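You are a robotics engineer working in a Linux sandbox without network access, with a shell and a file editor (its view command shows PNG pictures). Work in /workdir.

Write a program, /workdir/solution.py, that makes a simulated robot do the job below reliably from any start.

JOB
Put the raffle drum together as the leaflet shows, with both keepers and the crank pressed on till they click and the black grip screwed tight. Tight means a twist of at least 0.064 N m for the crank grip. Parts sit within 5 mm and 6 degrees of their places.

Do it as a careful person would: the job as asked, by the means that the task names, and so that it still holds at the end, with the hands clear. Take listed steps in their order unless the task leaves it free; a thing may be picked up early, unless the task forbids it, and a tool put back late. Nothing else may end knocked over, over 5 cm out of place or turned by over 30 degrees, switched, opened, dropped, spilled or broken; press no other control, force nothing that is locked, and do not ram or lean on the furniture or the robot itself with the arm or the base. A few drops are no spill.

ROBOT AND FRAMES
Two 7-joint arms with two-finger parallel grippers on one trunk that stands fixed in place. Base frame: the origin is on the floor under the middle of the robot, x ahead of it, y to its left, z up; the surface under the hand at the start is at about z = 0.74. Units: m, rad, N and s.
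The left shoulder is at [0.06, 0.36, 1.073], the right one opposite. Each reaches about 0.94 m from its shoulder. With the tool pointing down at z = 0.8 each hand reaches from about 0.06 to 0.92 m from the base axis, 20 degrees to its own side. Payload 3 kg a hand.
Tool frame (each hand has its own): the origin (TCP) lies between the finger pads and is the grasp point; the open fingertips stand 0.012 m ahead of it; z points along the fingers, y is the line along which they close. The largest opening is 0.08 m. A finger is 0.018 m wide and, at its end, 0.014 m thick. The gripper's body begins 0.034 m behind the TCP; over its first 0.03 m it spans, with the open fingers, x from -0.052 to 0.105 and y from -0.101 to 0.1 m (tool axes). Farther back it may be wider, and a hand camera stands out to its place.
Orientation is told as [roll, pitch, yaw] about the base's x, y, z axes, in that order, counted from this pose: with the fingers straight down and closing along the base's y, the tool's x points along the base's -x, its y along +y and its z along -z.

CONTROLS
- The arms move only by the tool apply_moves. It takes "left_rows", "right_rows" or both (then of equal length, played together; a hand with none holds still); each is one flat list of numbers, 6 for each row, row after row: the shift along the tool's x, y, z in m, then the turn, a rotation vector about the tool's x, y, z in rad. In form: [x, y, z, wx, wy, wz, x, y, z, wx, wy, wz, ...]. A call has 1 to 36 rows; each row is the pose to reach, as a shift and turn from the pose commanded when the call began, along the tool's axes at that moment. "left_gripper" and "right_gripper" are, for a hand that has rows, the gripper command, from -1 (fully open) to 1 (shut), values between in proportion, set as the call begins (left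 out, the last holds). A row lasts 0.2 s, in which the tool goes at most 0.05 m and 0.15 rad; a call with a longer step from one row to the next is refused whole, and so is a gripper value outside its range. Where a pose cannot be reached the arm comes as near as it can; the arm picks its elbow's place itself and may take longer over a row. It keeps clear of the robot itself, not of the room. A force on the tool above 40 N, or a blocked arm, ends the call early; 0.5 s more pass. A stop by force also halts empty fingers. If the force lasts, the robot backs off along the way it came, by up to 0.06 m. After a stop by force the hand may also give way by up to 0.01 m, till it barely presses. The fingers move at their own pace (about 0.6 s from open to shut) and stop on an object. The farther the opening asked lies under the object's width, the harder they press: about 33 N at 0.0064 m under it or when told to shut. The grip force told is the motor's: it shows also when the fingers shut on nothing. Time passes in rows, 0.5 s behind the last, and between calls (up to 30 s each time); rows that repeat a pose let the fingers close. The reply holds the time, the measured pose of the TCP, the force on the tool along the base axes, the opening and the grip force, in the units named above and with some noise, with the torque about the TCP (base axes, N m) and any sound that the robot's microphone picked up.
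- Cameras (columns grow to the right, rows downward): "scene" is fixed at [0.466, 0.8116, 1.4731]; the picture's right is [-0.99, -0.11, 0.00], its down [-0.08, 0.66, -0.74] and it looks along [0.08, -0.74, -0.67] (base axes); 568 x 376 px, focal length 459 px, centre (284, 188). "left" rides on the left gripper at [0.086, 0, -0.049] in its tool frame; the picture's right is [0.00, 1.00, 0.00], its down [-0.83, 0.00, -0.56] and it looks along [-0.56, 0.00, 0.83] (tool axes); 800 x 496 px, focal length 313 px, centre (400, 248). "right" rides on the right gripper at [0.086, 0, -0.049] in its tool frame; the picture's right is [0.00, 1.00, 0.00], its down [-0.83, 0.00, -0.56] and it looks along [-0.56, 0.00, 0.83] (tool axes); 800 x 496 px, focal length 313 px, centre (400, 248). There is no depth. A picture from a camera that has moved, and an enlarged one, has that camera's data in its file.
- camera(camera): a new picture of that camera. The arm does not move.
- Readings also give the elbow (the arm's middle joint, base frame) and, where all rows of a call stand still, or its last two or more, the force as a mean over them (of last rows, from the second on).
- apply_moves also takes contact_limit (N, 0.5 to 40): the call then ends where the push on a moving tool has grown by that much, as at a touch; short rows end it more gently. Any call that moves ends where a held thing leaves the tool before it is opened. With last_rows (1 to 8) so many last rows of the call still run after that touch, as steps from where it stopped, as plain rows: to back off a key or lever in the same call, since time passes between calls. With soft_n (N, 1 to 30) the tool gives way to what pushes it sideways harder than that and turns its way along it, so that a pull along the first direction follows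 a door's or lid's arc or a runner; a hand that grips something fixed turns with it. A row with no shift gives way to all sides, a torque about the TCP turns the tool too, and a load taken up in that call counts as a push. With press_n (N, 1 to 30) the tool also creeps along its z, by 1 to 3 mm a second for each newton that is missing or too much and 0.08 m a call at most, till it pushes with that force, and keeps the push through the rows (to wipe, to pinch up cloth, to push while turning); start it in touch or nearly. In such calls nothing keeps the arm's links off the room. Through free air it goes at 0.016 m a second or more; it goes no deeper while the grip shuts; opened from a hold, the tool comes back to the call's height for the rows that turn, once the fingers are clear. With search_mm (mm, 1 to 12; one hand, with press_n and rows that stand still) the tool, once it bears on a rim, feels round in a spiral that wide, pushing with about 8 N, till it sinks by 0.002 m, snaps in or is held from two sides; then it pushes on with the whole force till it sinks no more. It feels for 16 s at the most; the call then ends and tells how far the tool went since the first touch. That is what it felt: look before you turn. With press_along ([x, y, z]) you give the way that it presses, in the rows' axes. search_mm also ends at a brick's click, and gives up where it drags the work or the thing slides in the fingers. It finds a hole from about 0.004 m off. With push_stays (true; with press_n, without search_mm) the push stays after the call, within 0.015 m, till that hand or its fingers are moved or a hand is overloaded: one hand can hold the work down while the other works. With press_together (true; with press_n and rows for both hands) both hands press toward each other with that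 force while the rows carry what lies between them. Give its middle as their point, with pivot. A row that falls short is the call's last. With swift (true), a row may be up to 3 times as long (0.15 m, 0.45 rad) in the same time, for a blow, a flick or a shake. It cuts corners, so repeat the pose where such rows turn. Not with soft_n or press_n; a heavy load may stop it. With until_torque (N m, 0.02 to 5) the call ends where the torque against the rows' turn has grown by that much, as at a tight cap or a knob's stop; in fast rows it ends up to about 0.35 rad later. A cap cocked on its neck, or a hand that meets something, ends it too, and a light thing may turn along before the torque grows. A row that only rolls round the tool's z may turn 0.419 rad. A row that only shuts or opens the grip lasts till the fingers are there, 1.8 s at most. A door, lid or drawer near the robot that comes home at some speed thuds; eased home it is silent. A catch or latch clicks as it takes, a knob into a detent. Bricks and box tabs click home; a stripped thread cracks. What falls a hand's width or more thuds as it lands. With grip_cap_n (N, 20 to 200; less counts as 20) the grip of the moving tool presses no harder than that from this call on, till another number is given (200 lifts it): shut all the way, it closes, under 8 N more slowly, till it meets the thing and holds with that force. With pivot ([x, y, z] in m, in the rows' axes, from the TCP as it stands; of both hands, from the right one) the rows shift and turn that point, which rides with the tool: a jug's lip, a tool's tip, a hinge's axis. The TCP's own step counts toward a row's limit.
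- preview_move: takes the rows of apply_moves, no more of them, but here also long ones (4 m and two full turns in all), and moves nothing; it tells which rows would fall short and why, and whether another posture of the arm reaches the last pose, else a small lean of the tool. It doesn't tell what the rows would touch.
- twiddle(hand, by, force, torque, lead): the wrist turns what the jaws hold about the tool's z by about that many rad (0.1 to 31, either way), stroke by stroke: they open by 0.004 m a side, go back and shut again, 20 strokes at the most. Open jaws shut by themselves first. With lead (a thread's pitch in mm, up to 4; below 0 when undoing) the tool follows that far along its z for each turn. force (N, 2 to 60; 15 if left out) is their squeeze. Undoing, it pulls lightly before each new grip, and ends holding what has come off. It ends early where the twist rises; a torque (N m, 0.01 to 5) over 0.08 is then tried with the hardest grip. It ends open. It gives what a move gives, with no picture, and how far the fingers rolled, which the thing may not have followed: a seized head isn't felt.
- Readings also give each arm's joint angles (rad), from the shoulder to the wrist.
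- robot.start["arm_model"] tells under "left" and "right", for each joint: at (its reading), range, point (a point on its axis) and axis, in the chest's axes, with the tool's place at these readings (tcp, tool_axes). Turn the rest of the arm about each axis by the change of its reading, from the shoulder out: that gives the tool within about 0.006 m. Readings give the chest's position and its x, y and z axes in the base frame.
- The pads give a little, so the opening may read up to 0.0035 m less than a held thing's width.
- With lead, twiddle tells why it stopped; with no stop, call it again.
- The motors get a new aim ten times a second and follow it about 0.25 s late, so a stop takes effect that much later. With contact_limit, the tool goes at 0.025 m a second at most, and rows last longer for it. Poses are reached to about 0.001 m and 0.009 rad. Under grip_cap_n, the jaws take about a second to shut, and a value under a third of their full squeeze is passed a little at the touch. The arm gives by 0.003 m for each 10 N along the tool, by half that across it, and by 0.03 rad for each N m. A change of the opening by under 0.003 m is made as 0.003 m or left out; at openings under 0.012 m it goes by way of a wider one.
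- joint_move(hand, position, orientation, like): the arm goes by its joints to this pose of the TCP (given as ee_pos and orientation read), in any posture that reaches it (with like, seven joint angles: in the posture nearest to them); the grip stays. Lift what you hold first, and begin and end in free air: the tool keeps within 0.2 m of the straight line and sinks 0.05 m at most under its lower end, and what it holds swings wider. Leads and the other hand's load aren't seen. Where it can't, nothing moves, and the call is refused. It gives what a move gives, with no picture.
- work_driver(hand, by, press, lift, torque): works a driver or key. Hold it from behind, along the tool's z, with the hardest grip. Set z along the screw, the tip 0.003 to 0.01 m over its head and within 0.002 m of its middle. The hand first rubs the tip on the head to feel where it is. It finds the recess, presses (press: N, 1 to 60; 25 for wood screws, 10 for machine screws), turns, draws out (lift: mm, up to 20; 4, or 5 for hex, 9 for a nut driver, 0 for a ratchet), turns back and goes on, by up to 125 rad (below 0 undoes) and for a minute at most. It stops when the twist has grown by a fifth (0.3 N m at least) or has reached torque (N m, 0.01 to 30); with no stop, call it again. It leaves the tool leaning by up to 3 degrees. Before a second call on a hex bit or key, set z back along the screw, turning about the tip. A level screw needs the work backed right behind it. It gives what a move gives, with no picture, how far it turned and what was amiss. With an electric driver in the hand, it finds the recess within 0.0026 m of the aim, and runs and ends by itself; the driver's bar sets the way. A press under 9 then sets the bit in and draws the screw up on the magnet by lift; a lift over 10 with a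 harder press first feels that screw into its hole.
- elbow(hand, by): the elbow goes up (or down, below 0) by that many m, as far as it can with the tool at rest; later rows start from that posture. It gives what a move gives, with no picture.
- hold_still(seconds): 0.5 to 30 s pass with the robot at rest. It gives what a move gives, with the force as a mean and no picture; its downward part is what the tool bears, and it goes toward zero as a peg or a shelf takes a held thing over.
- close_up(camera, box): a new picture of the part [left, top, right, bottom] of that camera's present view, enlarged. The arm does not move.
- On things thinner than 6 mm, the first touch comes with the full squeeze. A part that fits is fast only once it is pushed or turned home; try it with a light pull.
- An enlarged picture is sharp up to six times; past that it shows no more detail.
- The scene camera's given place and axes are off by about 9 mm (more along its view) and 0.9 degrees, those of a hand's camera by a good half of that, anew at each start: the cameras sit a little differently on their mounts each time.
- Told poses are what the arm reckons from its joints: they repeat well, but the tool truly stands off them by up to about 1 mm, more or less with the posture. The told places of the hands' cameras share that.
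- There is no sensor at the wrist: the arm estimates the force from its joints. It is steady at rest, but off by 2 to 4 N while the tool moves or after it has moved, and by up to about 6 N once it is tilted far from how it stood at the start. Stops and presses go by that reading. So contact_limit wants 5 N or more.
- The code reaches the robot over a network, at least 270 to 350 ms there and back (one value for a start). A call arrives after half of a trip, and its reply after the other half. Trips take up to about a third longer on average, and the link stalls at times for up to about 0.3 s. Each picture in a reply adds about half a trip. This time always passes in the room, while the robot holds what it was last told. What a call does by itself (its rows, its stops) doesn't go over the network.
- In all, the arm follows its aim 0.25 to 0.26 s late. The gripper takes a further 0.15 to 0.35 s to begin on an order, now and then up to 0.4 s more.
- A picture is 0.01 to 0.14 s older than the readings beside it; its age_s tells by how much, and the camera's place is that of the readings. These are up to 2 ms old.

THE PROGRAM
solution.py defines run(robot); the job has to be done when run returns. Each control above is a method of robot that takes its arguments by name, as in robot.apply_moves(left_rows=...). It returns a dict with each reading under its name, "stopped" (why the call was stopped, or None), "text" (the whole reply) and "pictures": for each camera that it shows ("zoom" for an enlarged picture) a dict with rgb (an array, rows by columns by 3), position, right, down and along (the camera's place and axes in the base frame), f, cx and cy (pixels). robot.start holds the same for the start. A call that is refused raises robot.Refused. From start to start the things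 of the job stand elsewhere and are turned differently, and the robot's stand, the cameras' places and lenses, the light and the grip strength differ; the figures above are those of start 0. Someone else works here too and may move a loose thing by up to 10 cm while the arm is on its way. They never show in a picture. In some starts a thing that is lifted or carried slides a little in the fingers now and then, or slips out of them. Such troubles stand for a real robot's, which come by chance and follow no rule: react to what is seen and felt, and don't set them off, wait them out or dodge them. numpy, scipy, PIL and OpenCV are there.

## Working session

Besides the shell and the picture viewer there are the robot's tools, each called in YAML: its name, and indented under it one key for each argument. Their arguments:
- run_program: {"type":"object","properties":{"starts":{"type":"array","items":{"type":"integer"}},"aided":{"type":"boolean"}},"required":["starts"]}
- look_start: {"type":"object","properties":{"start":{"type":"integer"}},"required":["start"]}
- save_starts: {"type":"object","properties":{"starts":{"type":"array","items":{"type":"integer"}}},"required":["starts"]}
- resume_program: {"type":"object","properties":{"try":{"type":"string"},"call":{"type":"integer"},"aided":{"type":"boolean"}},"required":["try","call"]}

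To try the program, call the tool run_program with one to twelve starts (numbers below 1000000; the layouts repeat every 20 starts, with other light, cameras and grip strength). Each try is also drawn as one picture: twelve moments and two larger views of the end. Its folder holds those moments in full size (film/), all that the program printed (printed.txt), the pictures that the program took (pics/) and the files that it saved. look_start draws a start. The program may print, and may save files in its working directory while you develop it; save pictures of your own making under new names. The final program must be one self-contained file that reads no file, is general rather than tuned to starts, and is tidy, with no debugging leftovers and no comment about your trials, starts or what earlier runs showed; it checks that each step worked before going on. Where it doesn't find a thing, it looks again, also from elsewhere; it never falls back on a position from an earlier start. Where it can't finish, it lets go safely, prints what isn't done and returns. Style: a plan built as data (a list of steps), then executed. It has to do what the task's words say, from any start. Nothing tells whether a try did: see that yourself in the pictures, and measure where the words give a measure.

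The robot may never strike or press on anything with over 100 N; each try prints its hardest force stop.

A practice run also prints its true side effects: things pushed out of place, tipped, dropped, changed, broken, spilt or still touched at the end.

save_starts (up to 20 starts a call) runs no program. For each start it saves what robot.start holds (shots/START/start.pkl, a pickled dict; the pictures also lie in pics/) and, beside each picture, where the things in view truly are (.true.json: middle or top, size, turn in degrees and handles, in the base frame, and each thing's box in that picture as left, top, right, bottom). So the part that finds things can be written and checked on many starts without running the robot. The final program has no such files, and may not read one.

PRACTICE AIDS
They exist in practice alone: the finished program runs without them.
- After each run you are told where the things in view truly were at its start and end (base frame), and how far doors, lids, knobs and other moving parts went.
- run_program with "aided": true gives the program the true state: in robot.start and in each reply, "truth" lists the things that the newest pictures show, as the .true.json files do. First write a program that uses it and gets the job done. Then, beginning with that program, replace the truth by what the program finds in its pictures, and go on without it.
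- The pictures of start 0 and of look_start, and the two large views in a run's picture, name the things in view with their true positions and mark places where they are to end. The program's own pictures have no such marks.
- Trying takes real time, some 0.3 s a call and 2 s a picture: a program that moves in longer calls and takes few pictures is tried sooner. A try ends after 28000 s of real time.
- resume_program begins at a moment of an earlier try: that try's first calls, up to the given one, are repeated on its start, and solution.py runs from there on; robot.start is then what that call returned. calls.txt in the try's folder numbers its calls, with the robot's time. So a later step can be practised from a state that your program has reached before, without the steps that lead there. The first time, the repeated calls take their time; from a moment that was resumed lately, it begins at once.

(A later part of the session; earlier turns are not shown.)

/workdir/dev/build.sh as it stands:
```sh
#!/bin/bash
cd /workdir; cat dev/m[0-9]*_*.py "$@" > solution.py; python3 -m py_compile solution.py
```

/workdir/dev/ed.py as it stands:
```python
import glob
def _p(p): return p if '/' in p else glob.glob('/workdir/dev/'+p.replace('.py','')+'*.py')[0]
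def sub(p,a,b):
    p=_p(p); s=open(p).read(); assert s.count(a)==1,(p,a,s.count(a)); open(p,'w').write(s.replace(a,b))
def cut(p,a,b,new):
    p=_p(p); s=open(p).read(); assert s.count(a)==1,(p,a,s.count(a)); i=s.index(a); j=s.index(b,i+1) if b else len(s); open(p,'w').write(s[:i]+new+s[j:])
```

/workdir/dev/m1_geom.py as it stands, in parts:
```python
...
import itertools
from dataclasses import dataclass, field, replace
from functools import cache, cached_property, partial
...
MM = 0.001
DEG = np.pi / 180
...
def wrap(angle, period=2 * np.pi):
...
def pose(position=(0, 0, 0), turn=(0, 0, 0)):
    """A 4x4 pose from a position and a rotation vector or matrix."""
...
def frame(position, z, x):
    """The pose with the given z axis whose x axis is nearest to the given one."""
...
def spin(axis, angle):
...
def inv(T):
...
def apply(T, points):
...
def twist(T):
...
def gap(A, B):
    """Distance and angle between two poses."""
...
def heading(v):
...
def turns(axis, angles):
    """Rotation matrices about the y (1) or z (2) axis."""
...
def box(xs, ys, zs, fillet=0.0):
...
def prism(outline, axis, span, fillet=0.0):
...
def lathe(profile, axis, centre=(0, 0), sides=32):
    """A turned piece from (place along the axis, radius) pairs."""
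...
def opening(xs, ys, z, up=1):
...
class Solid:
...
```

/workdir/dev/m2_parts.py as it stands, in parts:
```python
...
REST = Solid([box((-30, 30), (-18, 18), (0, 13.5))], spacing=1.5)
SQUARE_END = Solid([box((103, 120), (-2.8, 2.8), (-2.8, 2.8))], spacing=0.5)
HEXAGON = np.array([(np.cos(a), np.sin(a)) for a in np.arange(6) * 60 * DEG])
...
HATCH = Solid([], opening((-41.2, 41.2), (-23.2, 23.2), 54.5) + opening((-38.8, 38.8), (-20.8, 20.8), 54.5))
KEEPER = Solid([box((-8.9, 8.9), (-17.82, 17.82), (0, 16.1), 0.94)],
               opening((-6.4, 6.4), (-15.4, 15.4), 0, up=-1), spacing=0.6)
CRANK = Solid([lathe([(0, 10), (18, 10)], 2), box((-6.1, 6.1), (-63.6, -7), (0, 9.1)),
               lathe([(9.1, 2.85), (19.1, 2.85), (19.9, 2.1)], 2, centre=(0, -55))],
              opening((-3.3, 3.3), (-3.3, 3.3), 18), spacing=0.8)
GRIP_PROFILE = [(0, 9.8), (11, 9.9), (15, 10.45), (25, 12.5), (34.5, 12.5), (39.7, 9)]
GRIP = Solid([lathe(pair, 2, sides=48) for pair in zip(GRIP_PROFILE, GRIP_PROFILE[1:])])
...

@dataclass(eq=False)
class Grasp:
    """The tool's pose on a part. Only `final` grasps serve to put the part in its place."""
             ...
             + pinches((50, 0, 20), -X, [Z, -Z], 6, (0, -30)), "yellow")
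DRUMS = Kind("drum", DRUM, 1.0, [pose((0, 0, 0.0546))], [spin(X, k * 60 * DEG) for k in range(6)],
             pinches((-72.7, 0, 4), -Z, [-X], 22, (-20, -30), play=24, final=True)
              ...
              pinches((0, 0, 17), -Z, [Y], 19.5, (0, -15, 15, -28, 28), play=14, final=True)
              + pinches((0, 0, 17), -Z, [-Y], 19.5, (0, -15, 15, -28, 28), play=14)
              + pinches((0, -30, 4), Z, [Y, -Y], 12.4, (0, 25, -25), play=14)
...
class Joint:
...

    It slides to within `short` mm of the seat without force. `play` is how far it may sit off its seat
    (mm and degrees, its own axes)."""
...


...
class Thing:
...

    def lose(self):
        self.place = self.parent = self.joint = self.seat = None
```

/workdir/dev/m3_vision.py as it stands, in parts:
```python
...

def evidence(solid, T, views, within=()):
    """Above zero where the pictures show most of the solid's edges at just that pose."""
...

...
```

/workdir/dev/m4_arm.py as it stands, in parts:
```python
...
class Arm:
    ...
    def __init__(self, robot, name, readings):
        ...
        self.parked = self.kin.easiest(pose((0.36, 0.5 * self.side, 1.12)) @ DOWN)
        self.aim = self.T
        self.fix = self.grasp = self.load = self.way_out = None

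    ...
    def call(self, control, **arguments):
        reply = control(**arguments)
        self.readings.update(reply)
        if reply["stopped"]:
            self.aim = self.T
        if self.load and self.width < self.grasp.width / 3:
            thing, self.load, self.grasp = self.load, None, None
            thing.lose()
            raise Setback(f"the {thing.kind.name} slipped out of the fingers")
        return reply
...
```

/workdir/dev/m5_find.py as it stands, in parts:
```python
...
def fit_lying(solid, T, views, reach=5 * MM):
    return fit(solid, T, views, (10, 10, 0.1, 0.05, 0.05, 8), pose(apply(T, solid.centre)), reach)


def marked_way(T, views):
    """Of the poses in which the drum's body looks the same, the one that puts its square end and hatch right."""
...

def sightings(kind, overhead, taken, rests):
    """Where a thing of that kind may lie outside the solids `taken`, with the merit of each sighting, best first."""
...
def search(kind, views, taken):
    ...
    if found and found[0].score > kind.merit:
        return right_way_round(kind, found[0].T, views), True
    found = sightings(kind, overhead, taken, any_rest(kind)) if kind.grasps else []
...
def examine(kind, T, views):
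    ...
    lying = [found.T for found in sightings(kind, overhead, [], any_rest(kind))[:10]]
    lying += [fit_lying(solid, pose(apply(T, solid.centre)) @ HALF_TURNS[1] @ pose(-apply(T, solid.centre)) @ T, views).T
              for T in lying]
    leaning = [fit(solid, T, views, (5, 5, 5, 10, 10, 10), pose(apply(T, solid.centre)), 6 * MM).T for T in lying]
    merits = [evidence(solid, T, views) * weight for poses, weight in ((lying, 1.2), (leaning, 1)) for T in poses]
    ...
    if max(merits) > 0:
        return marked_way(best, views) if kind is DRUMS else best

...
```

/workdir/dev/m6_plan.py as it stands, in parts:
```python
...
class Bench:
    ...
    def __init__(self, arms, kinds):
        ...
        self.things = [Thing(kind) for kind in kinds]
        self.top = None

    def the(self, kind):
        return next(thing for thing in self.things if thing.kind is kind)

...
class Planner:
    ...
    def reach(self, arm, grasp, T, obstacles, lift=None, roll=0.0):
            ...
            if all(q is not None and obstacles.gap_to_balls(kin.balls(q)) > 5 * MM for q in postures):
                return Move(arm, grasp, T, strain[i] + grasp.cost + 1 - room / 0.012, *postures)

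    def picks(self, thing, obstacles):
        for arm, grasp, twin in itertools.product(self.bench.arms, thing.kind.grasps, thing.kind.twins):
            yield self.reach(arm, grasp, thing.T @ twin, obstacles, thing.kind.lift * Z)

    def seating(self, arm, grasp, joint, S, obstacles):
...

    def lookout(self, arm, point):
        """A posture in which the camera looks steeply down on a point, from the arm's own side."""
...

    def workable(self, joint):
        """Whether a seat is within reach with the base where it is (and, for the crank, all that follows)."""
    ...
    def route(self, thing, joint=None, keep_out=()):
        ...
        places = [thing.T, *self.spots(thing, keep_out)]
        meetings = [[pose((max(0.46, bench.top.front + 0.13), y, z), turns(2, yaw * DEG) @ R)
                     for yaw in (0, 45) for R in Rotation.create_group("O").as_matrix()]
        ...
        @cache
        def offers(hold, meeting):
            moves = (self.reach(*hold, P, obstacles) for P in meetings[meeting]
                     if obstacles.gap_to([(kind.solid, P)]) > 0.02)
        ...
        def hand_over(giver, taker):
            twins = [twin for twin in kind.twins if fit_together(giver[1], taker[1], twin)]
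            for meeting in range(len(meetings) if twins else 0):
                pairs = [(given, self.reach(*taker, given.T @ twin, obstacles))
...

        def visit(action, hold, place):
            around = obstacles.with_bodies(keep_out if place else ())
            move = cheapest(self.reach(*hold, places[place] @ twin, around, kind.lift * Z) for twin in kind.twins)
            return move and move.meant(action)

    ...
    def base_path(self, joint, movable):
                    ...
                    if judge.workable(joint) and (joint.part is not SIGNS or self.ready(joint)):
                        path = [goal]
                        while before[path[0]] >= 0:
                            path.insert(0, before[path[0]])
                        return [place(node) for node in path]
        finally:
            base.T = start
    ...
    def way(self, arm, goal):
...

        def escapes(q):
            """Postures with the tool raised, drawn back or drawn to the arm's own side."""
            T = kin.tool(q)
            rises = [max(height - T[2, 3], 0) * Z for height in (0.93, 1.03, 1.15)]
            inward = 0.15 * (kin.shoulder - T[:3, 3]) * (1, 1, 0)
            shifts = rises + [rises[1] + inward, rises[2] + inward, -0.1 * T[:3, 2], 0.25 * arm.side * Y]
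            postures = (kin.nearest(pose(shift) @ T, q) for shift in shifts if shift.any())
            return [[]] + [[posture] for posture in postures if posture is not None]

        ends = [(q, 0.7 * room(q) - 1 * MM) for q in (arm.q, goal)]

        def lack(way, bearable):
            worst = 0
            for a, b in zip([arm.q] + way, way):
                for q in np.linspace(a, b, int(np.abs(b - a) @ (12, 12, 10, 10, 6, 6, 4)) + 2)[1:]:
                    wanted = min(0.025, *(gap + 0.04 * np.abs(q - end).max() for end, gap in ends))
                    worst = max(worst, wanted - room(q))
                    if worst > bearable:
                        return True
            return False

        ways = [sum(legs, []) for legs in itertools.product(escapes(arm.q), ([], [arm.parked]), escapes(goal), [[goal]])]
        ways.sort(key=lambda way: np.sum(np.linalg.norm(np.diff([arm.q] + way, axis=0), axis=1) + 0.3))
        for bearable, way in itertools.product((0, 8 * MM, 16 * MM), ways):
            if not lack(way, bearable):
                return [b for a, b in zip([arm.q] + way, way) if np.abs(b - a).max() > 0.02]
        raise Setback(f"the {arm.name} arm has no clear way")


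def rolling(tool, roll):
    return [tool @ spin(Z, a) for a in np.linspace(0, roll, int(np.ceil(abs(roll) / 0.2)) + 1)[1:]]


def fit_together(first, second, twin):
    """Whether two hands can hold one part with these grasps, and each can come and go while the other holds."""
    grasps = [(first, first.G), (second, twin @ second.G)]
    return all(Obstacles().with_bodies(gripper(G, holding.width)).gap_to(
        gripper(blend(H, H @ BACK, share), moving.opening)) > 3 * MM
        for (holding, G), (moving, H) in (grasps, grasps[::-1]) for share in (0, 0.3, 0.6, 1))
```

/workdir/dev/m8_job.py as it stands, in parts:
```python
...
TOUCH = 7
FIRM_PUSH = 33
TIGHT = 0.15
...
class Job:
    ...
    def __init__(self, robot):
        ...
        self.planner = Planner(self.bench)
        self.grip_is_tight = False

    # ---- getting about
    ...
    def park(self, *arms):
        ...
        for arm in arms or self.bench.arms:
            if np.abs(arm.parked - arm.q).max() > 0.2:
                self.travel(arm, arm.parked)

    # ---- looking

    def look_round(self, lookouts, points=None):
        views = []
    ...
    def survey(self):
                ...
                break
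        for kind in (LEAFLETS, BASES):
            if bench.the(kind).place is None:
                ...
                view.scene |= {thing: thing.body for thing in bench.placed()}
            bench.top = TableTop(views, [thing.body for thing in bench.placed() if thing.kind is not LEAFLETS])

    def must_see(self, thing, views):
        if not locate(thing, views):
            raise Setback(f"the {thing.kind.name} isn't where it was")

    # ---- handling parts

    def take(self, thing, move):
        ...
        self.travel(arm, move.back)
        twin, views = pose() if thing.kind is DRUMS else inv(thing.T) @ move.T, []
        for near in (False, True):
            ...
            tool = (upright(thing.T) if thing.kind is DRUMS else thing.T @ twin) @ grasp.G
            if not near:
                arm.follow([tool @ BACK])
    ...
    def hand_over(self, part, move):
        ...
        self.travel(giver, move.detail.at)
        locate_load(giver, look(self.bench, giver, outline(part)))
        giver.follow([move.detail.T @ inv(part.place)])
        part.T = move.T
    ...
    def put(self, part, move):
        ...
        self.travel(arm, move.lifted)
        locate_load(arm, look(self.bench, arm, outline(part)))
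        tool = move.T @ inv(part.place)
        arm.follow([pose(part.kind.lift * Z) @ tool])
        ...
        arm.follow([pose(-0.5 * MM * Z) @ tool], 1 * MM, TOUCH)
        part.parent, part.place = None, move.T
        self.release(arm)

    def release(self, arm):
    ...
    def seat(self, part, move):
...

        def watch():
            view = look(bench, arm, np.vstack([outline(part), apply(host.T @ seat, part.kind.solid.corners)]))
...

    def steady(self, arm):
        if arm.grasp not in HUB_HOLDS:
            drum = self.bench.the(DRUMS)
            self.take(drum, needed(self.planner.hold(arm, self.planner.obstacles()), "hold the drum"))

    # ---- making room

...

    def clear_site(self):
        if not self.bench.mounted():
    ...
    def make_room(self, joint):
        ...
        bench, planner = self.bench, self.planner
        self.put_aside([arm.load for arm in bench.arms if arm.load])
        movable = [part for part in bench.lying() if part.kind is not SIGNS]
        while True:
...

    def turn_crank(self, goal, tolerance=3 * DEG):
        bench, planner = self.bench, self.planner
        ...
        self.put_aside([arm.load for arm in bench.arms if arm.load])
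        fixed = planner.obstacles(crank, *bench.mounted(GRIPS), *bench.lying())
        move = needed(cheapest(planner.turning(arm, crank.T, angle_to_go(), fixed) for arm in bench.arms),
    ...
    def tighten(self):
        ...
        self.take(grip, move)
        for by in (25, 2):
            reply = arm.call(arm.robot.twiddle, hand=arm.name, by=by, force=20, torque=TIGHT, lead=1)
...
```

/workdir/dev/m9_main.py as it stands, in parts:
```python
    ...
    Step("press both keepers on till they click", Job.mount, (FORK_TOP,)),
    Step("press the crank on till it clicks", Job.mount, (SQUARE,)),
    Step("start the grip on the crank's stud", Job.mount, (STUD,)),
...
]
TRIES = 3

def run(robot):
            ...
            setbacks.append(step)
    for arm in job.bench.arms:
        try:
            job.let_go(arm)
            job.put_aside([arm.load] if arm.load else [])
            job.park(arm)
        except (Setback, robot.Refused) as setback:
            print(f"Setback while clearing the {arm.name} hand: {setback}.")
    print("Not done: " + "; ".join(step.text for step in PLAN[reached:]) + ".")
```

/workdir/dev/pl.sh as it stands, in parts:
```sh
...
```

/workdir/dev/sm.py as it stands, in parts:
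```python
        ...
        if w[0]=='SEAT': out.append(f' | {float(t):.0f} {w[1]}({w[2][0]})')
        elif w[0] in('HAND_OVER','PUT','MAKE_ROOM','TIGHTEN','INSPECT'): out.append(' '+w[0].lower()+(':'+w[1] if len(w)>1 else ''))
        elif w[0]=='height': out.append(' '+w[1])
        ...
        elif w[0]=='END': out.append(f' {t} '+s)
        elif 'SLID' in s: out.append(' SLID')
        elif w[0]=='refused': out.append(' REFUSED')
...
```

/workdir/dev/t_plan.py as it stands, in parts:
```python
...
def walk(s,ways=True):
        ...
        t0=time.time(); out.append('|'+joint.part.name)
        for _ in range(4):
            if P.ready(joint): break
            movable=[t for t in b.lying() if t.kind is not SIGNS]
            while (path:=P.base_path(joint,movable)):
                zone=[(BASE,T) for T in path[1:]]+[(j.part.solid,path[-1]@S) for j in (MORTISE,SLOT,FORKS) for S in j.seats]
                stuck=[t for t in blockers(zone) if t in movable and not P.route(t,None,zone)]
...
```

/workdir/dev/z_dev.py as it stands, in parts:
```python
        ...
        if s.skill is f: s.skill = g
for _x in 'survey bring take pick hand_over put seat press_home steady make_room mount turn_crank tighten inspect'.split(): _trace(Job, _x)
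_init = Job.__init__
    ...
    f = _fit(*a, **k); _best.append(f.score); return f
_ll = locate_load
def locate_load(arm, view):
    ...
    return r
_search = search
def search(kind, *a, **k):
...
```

```bash
cd /workdir && export OMP_NUM_THREADS=1 OPENBLAS_NUM_THREADS=1 && mkdir -p dev/old && cp dev/m[0-9]*_*.py dev/old/ && python3 - <<'E'
exec(open('dev/ed.py').read())
# ---- m2
cut('m2','SQUARE_END = Solid','HATCH = ','''SQUARE_END = Solid([box((103, 120), (-2.75, 2.75), (-2.75, 2.75))], spacing=0.5)
HEXAGON = np.array([(np.cos(a), np.sin(a)) for a in np.arange(6) * 60 * DEG])
DRUM = Solid([prism(HEXAGON * 63, 0, (-59.7, -56)), prism(HEXAGON * 63, 0, (56, 59.7)),
              prism(HEXAGON * 61, 0, (-56, 56)),
              lathe([(-85.3, 10.95), (-59.7, 10.95)], 0), lathe([(59.7, 10.95), (85.3, 10.95)], 0),
              lathe([(-103.2, 4), (-85.3, 4)], 0), lathe([(85.3, 4), (103, 4)], 0),
              *SQUARE_END.pieces], spacing=1.5)
''')
cut('m2','CRANK = Solid','GRIP_PROFILE =','''CRANK = Solid([lathe([(0, 9.96), (18, 9.96)], 2), box((-6.42, 6.42), (-63.75, -7), (0, 9), 1.75),
               lathe([(9, 2.8), (19.2, 2.8), (20, 2)], 2, centre=(0, -55))],
              opening((-3.3, 3.3), (-3.3, 3.3), 18), spacing=0.8)
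''')
sub('m2','''[pose((0, 0, 0.0546))], [spin(X, k * 60 * DEG) for k in range(6)],''','''[pose((0, 0, 0.0546))], [pose()],''')
sub('m2','''+ pinches((0, 0, 17), -Z, [-Y], 19.5, (0, -15, 15, -28, 28), play=14)''','''+ pinches((0, 0, 17), -Z, [-Y], 19.5, (0, -15, 15, -28, 28), play=14, cost=1.5, final=True)''')
cut('m2','    It slides to within `short`','@dataclass(eq=False)\nclass Thing','''    It slides to within `short` mm of the seat without force, from no farther than `catch` mm off the middle.
    `play` is how far it may sit off its seat (mm and degrees, its own axes)."""
    part: Kind
    host: Kind
    seats: list
    depth: float
    short: float
    catch: float
    play: tuple
    fastening: str = "loose"
    steadied: bool = False


MORTISE = Joint(POSTS, BASES, [pose((x, 0.01, 0.026)) for x in (-0.092, 0.092)], 19, 4, 1.1,
                (1, 1, 0.6, 0.5, 1.5, 0.7))
SLOT = Joint(SIGNS, BASES, [pose((0, -0.058, 0.017))], 9, 4, 0.55, (1, 1, 0.6, 3, 1, 1))
FORKS = Joint(DRUMS, BASES, [pose((0, 0.01, 0.126))], 35, 5, 0.9, (1, 1, 0.6, 15, 0.1, 0.1))
FORK_TOP = Joint(KEEPERS, POSTS, [pose((0, 0, 0.113))], 11, 5, 1.15, (0.5, 0.5, 0.6, 1, 1, 1), "click")
SQUARE = Joint(CRANKS, DRUMS, [frame((0.103, 0, 0), X, Y)], 17, 7, 0.85, (1, 1, 0.6, 0.3, 0.3, 10), "click", True)
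STUD = Joint(GRIPS, CRANKS, [pose((0, -0.055, 0.009))], 11, 6.5, 0.85, (0.3, 0.3, 2, 0.3, 0.3, 0.01), "thread", True)
JOINT_OF = {joint.part: joint for joint in (MORTISE, SLOT, FORKS, FORK_TOP, SQUARE, STUD)}


''')
cut('m2','    def lose(self):',None,'''    def lay(self, T):
        """Notes that the thing lies loose at T or, with None, that it is lost."""
        self.place, self.parent, self.joint, self.seat = T, None, None, None
''')
# ---- m4
sub('m4','            thing.lose()\n','            thing.lay(None)\n')
sub('m4','''        self.aim = self.T
        self.fix = self.grasp''','''        self.aim, self.clicks = self.T, 0
        self.fix = self.grasp''')
sub('m4','''        self.readings.update(reply)
''','''        self.readings.update(reply)
        self.clicks += "snap" in reply["text"]
''')
# ---- m3
sub('m3','''def evidence(solid''','''def best_fit(*rounds):
    """The best of a round of fits. While that leaves doubt the next round is tried, and has to do clearly better."""
    best = max(rounds[0])
    for fits in rounds[1:]:
        if best.score < 0.7 and best.share > 0.1 and (other := max(fits)).score > max(best.score + 0.1, 0.6):
            best = other
    return best


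def evidence(solid''')
# ---- m5
sub('m5','(10, 10, 0.1, 0.05, 0.05, 8)','(10, 10, 0.6, 0.05, 0.05, 8)')
cut('m5','def marked_way','def sightings','''def end_for_end(solid, T):
    middle = pose(apply(T, solid.centre * (solid is not DRUM)))
    return middle @ spin(Z, np.pi) @ inv(middle) @ T


def right_way_round(kind, T, views):
    """Decides between a lying thing's pose and the same turned end for end; tells whether that is beyond doubt."""
    ways = [T, end_for_end(kind.solid, T)]
    if kind is DRUMS:
        marks = [evidence(SQUARE_END, way, views, [(DRUM, way)]) for way in ways]
        return ways[np.argmax(marks)], np.ptp(marks) > 60
    found, turned = (fit_lying(kind.solid, way, views) for way in ways)
    return turned.T if turned.score > found.score + 0.03 else T, True


''')
sub('m5','''        return right_way_round(kind, found[0].T, views), True''','''        return right_way_round(kind, found[0].T, views)''')
cut('m5','    lying += [fit_lying(solid, pose(apply','    leaning = [','''    lying += [fit_lying(solid, end_for_end(solid, T), views).T for T in lying]
''')
sub('m5','return marked_way(best, views) if kind is DRUMS else best','return right_way_round(kind, best, views)[0] if kind is DRUMS else best')
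E
cat > dev/m7_sight.py <<'E'


# ---------------------------------------------------------------- keeping track of things

SEEN = 0.5
SITE = box((-125, 160), (-75, 75), (0, 200)).corners


def look(bench, arm, points=None, zoom=4):
    """A view from the arm's camera, if points are given an enlarged one of these."""
    view, other = View(arm.picture(points, zoom), arm.fix), bench.other(arm)
    hands = gripper(view.tool, arm.width + 2.6 * MM * bool(arm.load))[1:] + gripper(other.T, other.width)
    view.scene = {thing: thing.body for thing in bench.placed()} | dict(enumerate(hands))
    return view


def sight(thing, views):
    """Fits a thing to the views: where it should be and, if it isn't plainly there, round about."""
    solid, own, T = thing.kind.solid, [view.onto(thing) for view in views], thing.T

    def settle(start):
        if thing.joint:
            return fit(solid, start, own, thing.joint.play, reach=5 * MM)
        if thing.parent:
            return fit(solid, start, own, (0.5, 0.5, 0.5, 0.7, 0.7, 0.7), thing.parent.T, 5 * MM)
        return fit_lying(solid, start, own)

    rounds = [[T], [pose(way * step) @ T for way in np.eye(3)[:3 if thing.parent else 2] for step in (-0.008, 0.008)]]
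    if thing.joint:
        seated = thing.parent.T @ thing.seat
        rolls = twist(inv(seated) @ T)[3] + np.arange(-25, 26, 10) * DEG if thing.joint is FORKS else [0]
        rounds.insert(0, [seated @ spin(X, roll) for roll in rolls])
    return best_fit(*(map(settle, starts) for starts in rounds))


def locate(thing, views):
    """Corrects the place of a thing and of what it is mounted on; tells whether it is there."""
    if thing.joint:
        locate(thing.parent, views)
    found = sight(thing, views)
    if found.score > SEEN:
        thing.T = found.T
    return found.score > SEEN


def sight_load(part, view):
    """Fits a part to a view from the hand that holds it; it may have slid or swung in the fingers."""
    solid, own, tool = part.kind.solid, [view.onto(part)], view.tool
    held = fit(solid, tool @ part.place, own, (1, 1, 0.03, 0.3, 0.1, 2), tool, 2.5 * MM)
    if held.score > 0.7 and abs((inv(tool) @ held.T @ inv(part.place))[0, 3]) < 0.5 * MM:
        return held

    def slid(shifts, tilts):
        for (x, z), tilt, roll in itertools.product(shifts, tilts, (0, -20, 20) if solid is DRUM else [0]):
            start = tool @ pose((x * MM, 0, z * MM), Y * tilt * DEG) @ part.place @ spin(X, roll * DEG)
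            yield fit(solid, start, own, (3, 1, 3, 8, 8, 8) if solid is DRUM else (3, 1, 3, 0.5, 6, 3), tool, 5 * MM)

    return best_fit(slid([(0, 0)], [0]), slid([(0, 0), (0, 6), (-5, 0), (5, 0)], (0, -8, 8, -20, 20)),
                    slid([(0, 0), (0, 6)], [*range(-90, -29, 10), *range(30, 91, 10)]))


def find_roll(bench, views):
    """Decides which of the mounted drum's six sides is up: by the crank once that is on, else by the hatch."""
    drum, crank, grip = map(bench.the, (DRUMS, CRANKS, GRIPS))
    views = [view.onto(drum).onto(crank).onto(grip) for view in views]
    ways = [drum.T @ spin(X, k * 60 * DEG) for k in range(6)]
    marks = [evidence(CRANK, T @ crank.place, views, [(DRUM, T)]) if crank.joint else evidence(HATCH, T, views)
             for T in ways]
    if max(marks) > max(marks[0], 0) + 25:
        drum.T = ways[np.argmax(marks)]


def on_a_seat(bench, kind, views):
    """The pose of a part of that kind that has dropped onto one of its free seats, or None."""
    joint = JOINT_OF.get(kind)
    seats = [host.T @ seat for host, seat in bench.free_seats(joint) if host.joint or host.kind is BASES] if joint else []
    found = max((fit(kind.solid, S @ pose(height * MM * Z), views, (1, 1, 4, 3, 3, 3), reach=5 * MM)
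                 for S in seats for height in np.arange(0, joint.depth, 5)), default=None)
    return found.T if found and found.score > 0.7 and found.share > 0.3 else None


def take_stock(bench, views, site_views):
    """Checks that all things are where they were and searches for those that aren't.

    Returns the parts that need a closer look, each with its likeliest pose."""
    sign, rest = bench.the(SIGNS), bench.the(RESTS)
    missing, doubtful = [], []
    for thing in bench.things:
        if thing.parent not in bench.arms and (thing is not rest or sign.joint):
            found = thing.place is not None and sight(thing, site_views if thing.joint else views)
            if found and found.score > SEEN:
                thing.T = found.T
            elif not found or found.share > 0.3:
                missing.append(thing)
            if thing.joint is FORKS:
                find_roll(bench, site_views)
    for thing in missing:
        views, site_views = ([view.onto(thing) for view in some] for some in (views, site_views))
        if thing.kind.grasps and not thing.joint:
            thing.lay(None)
    for thing in missing:
        taken = [other.body for other in bench.placed() if other not in (thing, rest)]
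        T, sure = on_a_seat(bench, thing.kind, site_views) if site_views else None, True
        if T is None:
            T, sure = search(thing.kind, views, taken)
            sure = not thing.kind.grasps or sure and not bench.top
        if T is not None and not sure:
            doubtful.append((thing, T))
        if T is not None and not thing.joint:
            thing.place = T
            if thing is sign and rest.place is None:
                rest.place = T @ inv(SIGNS.rests[0])
            for view in views:
                view.scene |= {seen: seen.body for seen in (thing, rest) if seen.place is not None}
    return doubtful
E
python3 dev/rec.py 024_start6 92 93 94 95
```

```text
(no output)
```

View /workdir/pics/a.png

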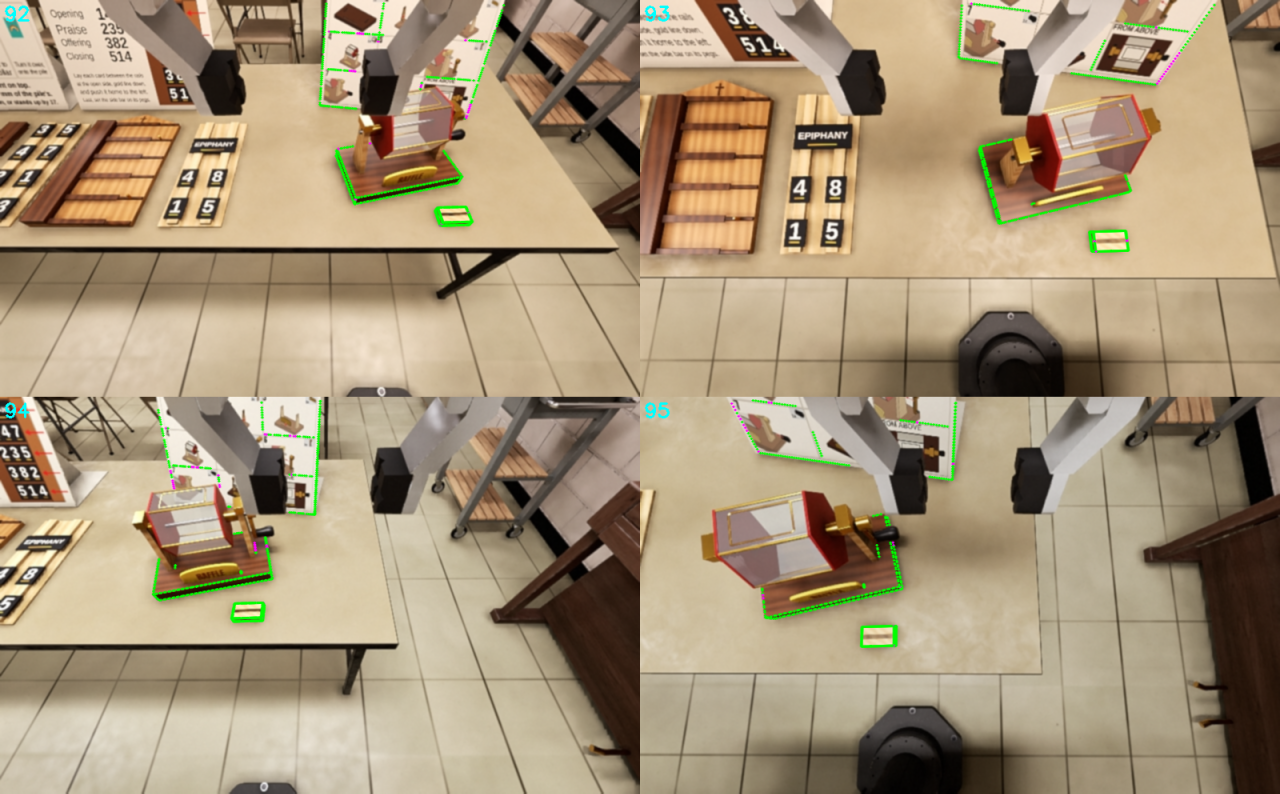

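```bash
cd /workdir && export OMP_NUM_THREADS=1 OPENBLAS_NUM_THREADS=1; python3 - <<'E'
exec(open('dev/ed.py').read())
cut('m2','HATCH = ','KEEPER = ','''HATCH = Solid([], [edge for x, y in ((41.2, 23.2), (38.8, 20.8)) for up in (1, -1)
                   for edge in opening((-x, x), (-y, y), 54.5, up)])
''')
sub('m1','from dataclasses','from collections import Counter\nfrom dataclasses')
# ---- m6
sub('m6','''        self.top = None

''','''        self.top = None
        self.mishaps = Counter()

''')
sub('m6','''                return Move(arm, grasp, T, strain[i] + grasp.cost + 1 - room / 0.012, *postures)

    def picks(self, thing, obstacles):
        for arm, grasp, twin in itertools.product(self.bench.arms, thing.kind.grasps, thing.kind.twins):
            yield self.reach(arm, grasp, thing.T @ twin, obstacles, thing.kind.lift * Z)
''','''                distrust = 4 * max(self.bench.mishaps[arm, grasp] - 1, 0)
                return Move(arm, grasp, T, strain[i] + grasp.cost + 1 - room / 0.012 + distrust, *postures)

    def way_off(self, kind, T):
        """The shift that frees a loose part: off a seat that it has dropped onto, or else straight up."""
        seats = [host.T @ seat for host, seat in self.bench.free_seats(JOINT_OF[kind]) if host.joint]
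        return kind.lift * next((S[:3, 2] for S in seats if gap(S, T)[0] < 0.02), Z)

    def picks(self, thing, obstacles):
        for arm, grasp, twin in itertools.product(self.bench.arms, thing.kind.grasps, thing.kind.twins):
            yield self.reach(arm, grasp, thing.T @ twin, obstacles, self.way_off(thing.kind, thing.T))
''')
sub('m6','''            move = cheapest(self.reach(*hold, places[place] @ twin, around, kind.lift * Z) for twin in kind.twins)
''','''            lift = self.way_off(kind, places[place])
            move = cheapest(self.reach(*hold, places[place] @ twin, around, lift) for twin in kind.twins)
''')
cut('m6','    def lookout(self','    def workable','''    def landing(self, arm):
        """The visit that lowers the arm's load, however it is held, onto a free spot."""
        part, obstacles = arm.load, self.obstacles(arm.load)
        solid, moves = part.kind.solid, []
        for spot in self.spots(part, ()):
            T = pose((*spot[:2, 3], 0), Z * heading(spot[:, 1])) @ DOWN
            below = -min(apply(T @ part.place, solid.corners)[:, 2].min(), -13 * MM)
            moves.append(self.reach(arm, replace(arm.grasp, G=inv(part.place)),
                                    pose((TABLE + below) * Z) @ T @ part.place, obstacles, (0.03 + solid.radius) * Z))
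        return cheapest(moves)

    def waiting(self, arm):
        """The posture in which an arm is out of the way; with a load it stays low over the bare table."""
        if arm.load:
            top, obstacles = self.bench.top, self.obstacles(arm.load)
            space = top.space([thing.body for thing in self.bench.placed() if thing is not arm.load])
            for y, z, x in itertools.product((0.45, 0.35, 0.25), (0.92, 1.0), (0.45, 0.55, 0.65)):
                T = pose((x, y * arm.side, z)) @ DOWN
                bodies = gripper(T, arm.width) + [(arm.load.kind.solid, T @ arm.load.place)]
                if (space[tuple(top.cells(T[:3, 3]))] > 0.05 and len(arm.kin.postures(T))
                        and min(obstacles.gap_to(bodies), self.bench.over_table(bodies)) >= 0.03):
                    return arm.kin.easiest(T)
        return arm.parked

''')
cut('m6','        meetings = [[pose(','        @cache\n        def offers','''        meetings = [[pose((max(0.46, bench.top.front + 0.13), y, z), turns(2, yaw * DEG) @ R @ turns(1, lean * DEG))
                     for yaw in (0, 45) for R in Rotation.create_group("O").as_matrix()]
                    for y, z, lean in ((0, 0.94, 0), (0, 1.05, 0), (0, 1, 45), (-0.12, 0.96, 0), (0.12, 0.96, 0),
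                                       (0, 1.13, 0), (0, 1.1, 45))]

''')
cut('m6','            for meeting in range(len(meetings) if twins','        def visit','''            best = None
            for meeting in range(len(meetings) if twins else 0):
                pairs = [(given, self.reach(*taker, given.T @ twin, obstacles))
                         for given in offers(giver, meeting) for twin in twins]
                best = cheapest([best] + [taken.meant("hand_over", given, given.cost + 0.4 * meeting)
                                          for given, taken in pairs
                                          if taken and passes(taken, given) and passes(given, taken)])
                if best and best.cost < giver[1].cost + taker[1].cost + 3.5 + 0.4 * meeting:
                    break
            return best

''')
cut('m6','        def escapes(q):','def rolling','''        def escapes(q):
            """Postures with the tool raised, drawn back or drawn to the arm's own side."""
            T = kin.tool(q)
            rises = [max(height - T[2, 3], 0) * Z for height in (0.93, 1.03, 1.15)]
            inward = 0.15 * (kin.shoulder - T[:3, 3]) * (1, 1, 0)
            shifts = rises + [rises[1] + inward, rises[2] + inward, -0.1 * T[:3, 2], 0.25 * arm.side * Y]
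            postures = (kin.nearest(pose(shift) @ T, q) for shift in shifts if shift.any())
            return [posture for posture in postures if posture is not None]

        ends = [(q, 0.7 * room(q) - 1 * MM) for q in (arm.q, goal)]
        line = np.linspace(arm.q, goal, 5)
        stations = [arm.q, goal, arm.parked, *escapes(arm.q), *escapes(goal)]
        near_ends = len(stations)
        stations = np.array(stations + [station for q in line[1:-1] for station in escapes(q)])

        def lack(q):
            return min(0.025, *(gap + 0.04 * np.abs(q - end).max() for end, gap in ends)) - room(q)

        @cache
        def blocked(i, j, bearable):
            count = int(np.abs(stations[j] - stations[i]) @ (12, 12, 10, 10, 6, 6, 4)) + 2
            return any(lack(q) > bearable for q in np.linspace(stations[i], stations[j], count)[1:-1])

        for bearable, count in itertools.product((0, 8 * MM, 16 * MM), (near_ends, len(stations))):
            lengths = np.linalg.norm(stations[:count] - stations[:count, None], axis=2) + 0.3
            lengths[:, [lack(q) > bearable and i > 1 for i, q in enumerate(stations[:count])]] = 0
            while way := traced(dijkstra(lengths, indices=0, return_predecessors=True)[1], 1)[1:]:
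                leg = next((leg for leg in zip([0] + way, way) if blocked(*leg, bearable)), None)
                if leg is None:
                    return stations[way]
                lengths[leg] = 0
        raise Setback(f"the {arm.name} arm has no clear way")


def traced(before, goal):
    """The nodes that lead to the goal, given each node's predecessor."""
    return (traced(before, before[goal]) if before[goal] >= 0 else []) + [goal]


''')
sub('m6','''                        path = [goal]
                        while before[path[0]] >= 0:
                            path.insert(0, before[path[0]])
                        return [place(node) for node in path]
''','''                        return [place(node) for node in traced(before, goal)]
''')
# ---- m8
sub('m8','FIRM_PUSH = 33','FIRM_PUSH = 34')
sub('m8','        self.grip_is_tight = False\n','        self.hatch_is_known = self.grip_is_tight = False\n')
sub('m8','''            if np.abs(arm.parked - arm.q).max() > 0.2:
                self.travel(arm, arm.parked)
''','''            q = self.planner.waiting(arm)
            if np.abs(q - arm.q).max() > 0.2:
                self.travel(arm, q)
''')
cut('m8','    def look_round(self','        for kind in (LEAFLETS, BASES):','''    def look_round(self, lookouts, points=None, whole=True):
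        """Views from the lookouts: of all that is in sight, and enlarged ones of the points."""
        views, enlarged = [], []
        self.park()
        for arm in self.bench.arms:
            for x, y, z, pitch, yaw in lookouts * (arm.load is None):
                T = pose((x, y * arm.side, z), Z * yaw * DEG * arm.side) @ spin(Y, pitch * DEG) @ DOWN
                self.travel(arm, arm.kin.easiest(T))
                if arm.fix is not None or arm.calibrate():
                    views += [look(self.bench, arm)] if whole else []
                    enlarged += [] if points is None else [look(self.bench, arm, points, zoom=6)]
            self.park(arm)
        return views, enlarged

    def survey(self):
        """Finds all things afresh, from more lookouts where it has to. Returns enlarged views of the base."""
        bench, base, views, site_views = self.bench, self.bench.the(BASES), [], []
        for lookouts in LOOKOUTS:
            more = self.look_round(lookouts, None if base.place is None else apply(base.T, SITE))
            views, site_views = views + more[0], site_views + more[1]
            if any(arm.fix is None for arm in bench.arms):
                continue
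            for part, T in take_stock(bench, views, site_views):
                around = [apply(T, part.kind.solid.corners) + 0.025 * way for way in (X, Y, Z, -X, -Y, -Z)]
                _, close = self.look_round(lookouts, np.vstack(around), whole=False)
                T = examine(part.kind, T, [view.onto(part) for view in close])
                if T is not None or not part.joint:
                    part.lay(T)
            if bench.placed() == bench.things:
                break
''')
sub('m8','''if thing.kind is not LEAFLETS])

''','''if thing.kind is not LEAFLETS])
        self.hatch_is_known = bool(bench.mounted(DRUMS))
        return site_views

''')
sub('m8','''    # ---- handling parts
''','''    def watch(self, arm, *points):
        """A view of the arm's load and the points, by which the load's place in the fingers is corrected."""
        part = arm.load
        for subject in (np.vstack([outline(part), *points]), None):
            view = look(self.bench, arm, subject)
            found = sight_load(part, view)
            if found.score > SEEN:
                break
        else:
            self.set_down(arm)
        part.place = inv(view.tool) @ found.T
        view.scene[part] = part.body
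        if np.any(np.greater(gap(arm.grasp.G, inv(part.place)), (4 * MM, 5 * DEG))):
            arm.grasp = replace(arm.grasp, G=inv(part.place))
            raise Slide(f"the {part.kind.name} keeps sliding in the fingers")
        return view

    # ---- handling parts
''')
cut('m8','        twin, views = pose() if thing.kind is DRUMS','            if not near:','''        twin, views = inv(thing.T) @ move.T, []
        for near in (False, True):
            views.append(look(bench, arm, outline(thing)))
            self.must_see(thing, views)
            tool = thing.T @ twin @ grasp.G
''')
sub('m8','        locate_load(giver, look(self.bench, giver, outline(part)))\n','        self.watch(giver)\n')
sub('m8','        locate_load(arm, look(self.bench, arm, outline(part)))\n','        self.watch(arm)\n')
sub('m8','''        part.parent, part.place = None, move.T
        self.release(arm)
''','''        part.lay(move.T)
        self.release(arm)

    def set_down(self, arm):
        """Lowers a part that is held amiss till it touches the table, and lets go of it."""
        part, move = arm.load, needed(self.planner.landing(arm), f"put the {arm.load.kind.name} down")
        self.park(self.bench.other(arm))
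        self.travel(arm, move.lifted)
        arm.follow([pose((TABLE + 13 * MM - arm.aim[2, 3]) * Z) @ arm.aim], 3 * MM, TOUCH)
        part.lay(None)
        self.release(arm)
        raise Setback(f"the {part.kind.name} was held amiss and has been put down")
''')
cut('m8','        def watch():','    def steady(self','''        views, clicks = [], arm.clicks
        for height in (depth + 8 * MM, depth + 3 * MM):
            views.append(self.watch(arm, apply(host.T @ seat, part.kind.solid.corners)))
            self.must_see(host, views)
            arm.way_out = arm.way_out or (arm.aim[:3, 3], move.T[:3, 2])
            arm.follow([tool_at(self.height(part, host, seat))])
            if arm.follow([tool_at(height)], 5 * MM, TOUCH):
                raise Setback(f"the {part.kind.name} met something on the way to its place")
        for offset in feeling(joint, apply(inv(host.T @ seat), views[-1].camera[:3, 3])):
            arm.follow([tool_at(depth + 3 * MM, offset)])
            arm.follow([tool_at(-3 * MM, offset)], 1.5 * MM, TOUCH - 1)
            if self.height(part, host, seat) < joint.short * MM or arm.clicks > clicks:
                break
            arm.follow([tool_at(depth + 3 * MM, offset)])
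        else:
            raise Setback(f"the {part.kind.name} doesn't go in")
        if joint.fastening == "click":
            self.press_home(arm, -move.T[:3, 2], clicks)
        if joint.fastening == "thread":
            arm.follow(rolling(arm.aim @ pose(2 * MM * Z), FIRST_TURN))
            self.grip_is_tight = False
        part.parent, part.place, part.joint, part.seat = host, seat, joint, seat
        self.release(arm)
        self.must_see(part, [look(bench, arm, outline(part))])

    def height(self, part, host, seat):
        return (inv(host.T @ seat) @ part.T)[2, 3]

    def press_home(self, arm, way, clicks_before):
        for _ in range(20):
            if arm.clicks == clicks_before and arm.resistance(way) < FIRM_PUSH:
                arm.follow([pose(1.5 * MM * way) @ arm.aim])
        arm.follow([pose(way * ((arm.T - arm.aim)[:3, 3] @ way)) @ arm.aim], 3 * MM)
        if arm.clicks == clicks_before:
            raise Setback("no click was heard")

    def bring(self, part, joint=None, zone=(), slides=6):
        """Takes a part to a seat of the joint, or else to a free spot outside the zone."""
        for move in needed(self.planner.route(part, joint, zone), f"move the {part.kind.name}"):
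            try:
                getattr(self, move.action)(part, move)
            except Slide:
                if not slides:
                    raise
                return self.bring(part, joint, zone, slides - 1)
            except Setback:
                self.bench.mishaps[move.arm, move.grasp] += 1
                raise

''')
sub('m8','''"hold the drum"))
''','''"hold the drum"))
            self.must_see(drum, [look(self.bench, arm, outline(drum))])
''')
sub('m8','''    def clear_site(self):''','''    def empty_hands(self, but=None):
        """Puts down all that is held but parts of one kind; tells whether there was anything."""
        arms = [arm for arm in self.bench.arms if arm.load and arm.load.kind is not but]
        for arm in arms:
            self.put_aside([arm.load])
            if arm.load:
                self.set_down(arm)
        return bool(arms)

    def clear_site(self):''')
sub('m8','''        self.put_aside([arm.load for arm in bench.arms if arm.load])
        movable''','''        movable''')
sub('m8','''            for _ in range(4):
                if self.planner.ready(joint):
                    break
                self.make_room(joint)
''','''            self.empty_hands(but=joint.part)
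            for _ in range(5):
                if self.planner.ready(joint):
                    break
                if not self.empty_hands():
                    self.make_room(joint)
''')
cut('m8','    def turn_crank(self','        fixed = planner.obstacles(crank','''    def find_hatch(self):
        if not self.hatch_is_known:
            self.survey()

    def crank_short_of(self, goal):
        """The angle by which the crank has yet to turn."""
        up = (inv(self.bench.the(BASES).T) @ self.bench.the(CRANKS).T)[:3, 1]
        return wrap(goal - np.arctan2(-up[1], up[2]))

    def turn_crank(self, goal, tolerance=3 * DEG):
        bench, planner = self.bench, self.planner
        drum, crank = bench.the(DRUMS), bench.the(CRANKS)
        angle_to_go = partial(self.crank_short_of, goal)
        if abs(angle_to_go()) < tolerance:
            return
        self.empty_hands()
''')
cut('m8','        for by in (25, 2):',None,'''
        def comes_tight(by):
            reply = arm.call(arm.robot.twiddle, hand=arm.name, by=by, force=20, torque=TIGHT, lead=1)
            arm.aim = arm.T
            return "twist" in (reply["stopped"] or "")

        for _ in range(3):
            self.grip_is_tight = comes_tight(25) and comes_tight(2)
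            if self.grip_is_tight:
                return
            arm.jaws(0)
            arm.follow([arm.aim @ pose(3 * MM * Z)], 1 * MM, TOUCH)
        raise Setback("the grip doesn't come tight")

    def inspect(self):
        """Looks the whole drum over, with the hands clear of it."""
        views = self.survey()
        for part in (thing for thing in self.bench.things if thing.kind in JOINT_OF):
            if not (part.joint and locate(part, views)):
                raise Setback(f"the {part.kind.name} isn't in its place")
            off = twist(inv(part.seat) @ part.place)
            if np.linalg.norm(off[:3]) > 4 * MM or np.linalg.norm(off[3:]) > 5 * DEG:
                raise Setback(f"the {part.kind.name} sits askew")


def needed(plan, purpose):
    if not plan:
        raise Setback(f"found no way to {purpose}")
    return plan


def feeling(joint, eye):
    """The offsets at which a part is tried on its seat. Sight is least sure along the line to the eye."""
    grid = np.array(list(itertools.product(range(-3, 4), range(-2, 3))))
    grid = grid[np.argsort(np.linalg.norm(grid * (1, 1.5), axis=1))[:27]]
    return grid @ turns(2, heading(eye))[:2, :2].T * 1.4 * joint.catch * MM
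''')
sub('m9','''    Step("press the crank''','''    Step("see which side of the drum the hatch is on", Job.find_hatch),
    Step("press the crank''')
sub('m9','''    for arm in job.bench.arms:
        try:
            job.let_go(arm)
            job.put_aside([arm.load] if arm.load else [])
            job.park(arm)
        except (Setback, robot.Refused) as setback:
            print(f"Setback while clearing the {arm.name} hand: {setback}.")
''','''    for clear_up in (job.empty_hands, job.empty_hands, *(partial(job.park, arm) for arm in job.bench.arms)):
        try:
            clear_up()
        except (Setback, robot.Refused) as setback:
            print(f"Setback while letting go: {setback}.")
''')
sub('m9','TRIES = 3','TRIES = 5')
# dev
cut('dev/z_dev.py','_ll = locate_load','_search = search','''_ll = sight_load
def sight_load(p, view):
    before = p.place; _best[:] = []; st = _state(); f = _ll(p, view); P = inv(view.tool) @ f.T
    log('load', p.kind.name, view.id, '%.2f %.2f' % (_best[0], f.score), _d(np.eye(4), P @ inv(before)), 'vs grasp', _d(np.eye(4), P @ p.parent.grasp.G), 'SLID%d' % len(_best) if len(_best) > 1 else '')
    _rec.append(('load', _J[0].bench.things.index(p), [view.id], st, P, f.score))
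    return f
_oas = on_a_seat
def on_a_seat(bench, kind, views):
    _best[:] = [0]; f = _oas(bench, kind, views); log('on_a_seat', kind.name, '%.2f' % max(_best), f is not None); return f
_fr = find_roll; _ev = evidence; _evs = []
def evidence(*a, **k): _evs.append(_ev(*a, **k)); return _evs[-1]
def find_roll(bench, views):
    _evs[:] = []; _fr(bench, views); log('roll', np.round(_evs).tolist())
TRIES = 4
''')
sub('dev/z_dev.py','put seat','put set_down seat')
E
sed -i "s/elif 'SLID' in s: out.append(' SLID')/elif 'SLID' in s: out.append(' ~%.0f,%.0f'%tuple(max(abs(float(x)) for x in p.split()) for p in s.split('[')[1].split(']')[0].split('|')))/; s/'HAND_OVER','PUT',/'HAND_OVER','PUT','SET_DOWN',/" dev/sm.py; dev/build.sh dev/z_dev.py; time dev/pl.sh 0 1 2 3 4 5 6 7 8 9
```

```text
0 |P |P |S |D |K |K |C |G 18s
1 |P pick:L18(2.4) |P |S |D |K |K |C pick:L4(2.2) put:L4(1.5) |G ASIDE grip put:L1(0.4) hand:R0(2.8) 27s
2 |P |P |S |D |K |K |C put:R2(1.0) |G 20s
3 |P |P |S |D |K |K |C |G ASIDE grip put:L1(0.6) 21s
4 |P |P |S |D |K |K seat:L1(2.2) |C SHIFT (0.72,0.03,-41)>(0.72,0.03,-81) n4 |G 18s
5 |P |P |S [10s] |D |K |K |C SHIFT (0.58,-0.02,3)>(0.55,-0.02,63) n6 ASIDE crank put:L0(0.5) [6s] |G 34s
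6 |P |P |S |D |K |K |C SHIFT (0.71,0.04,-4)>(0.68,0.04,-74) n7 |G put:R1(0.3) [13s] 30s
7 |P |P |S SHIFT (0.58,0.10,95)>(0.55,0.07,65) n3 [8s] |D |K |K |C SHIFT (0.55,0.07,65)>(0.55,0.04,75) n2 |G put:L6(0.5) [9s] 43s
8 |P |P |S |D |K |K seat:L1(2.1) |C SHIFT (0.72,0.05,-34)>(0.69,0.05,-74) n4 |G put:R10(1.5) 20s
9 |P |P |S |D |K |K |C SHIFT (0.51,0.10,-70)>(0.51,0.10,-80) n1 |G 24s
real	2m12.290s
user	4m6.162s
sys	0m1.696s
```

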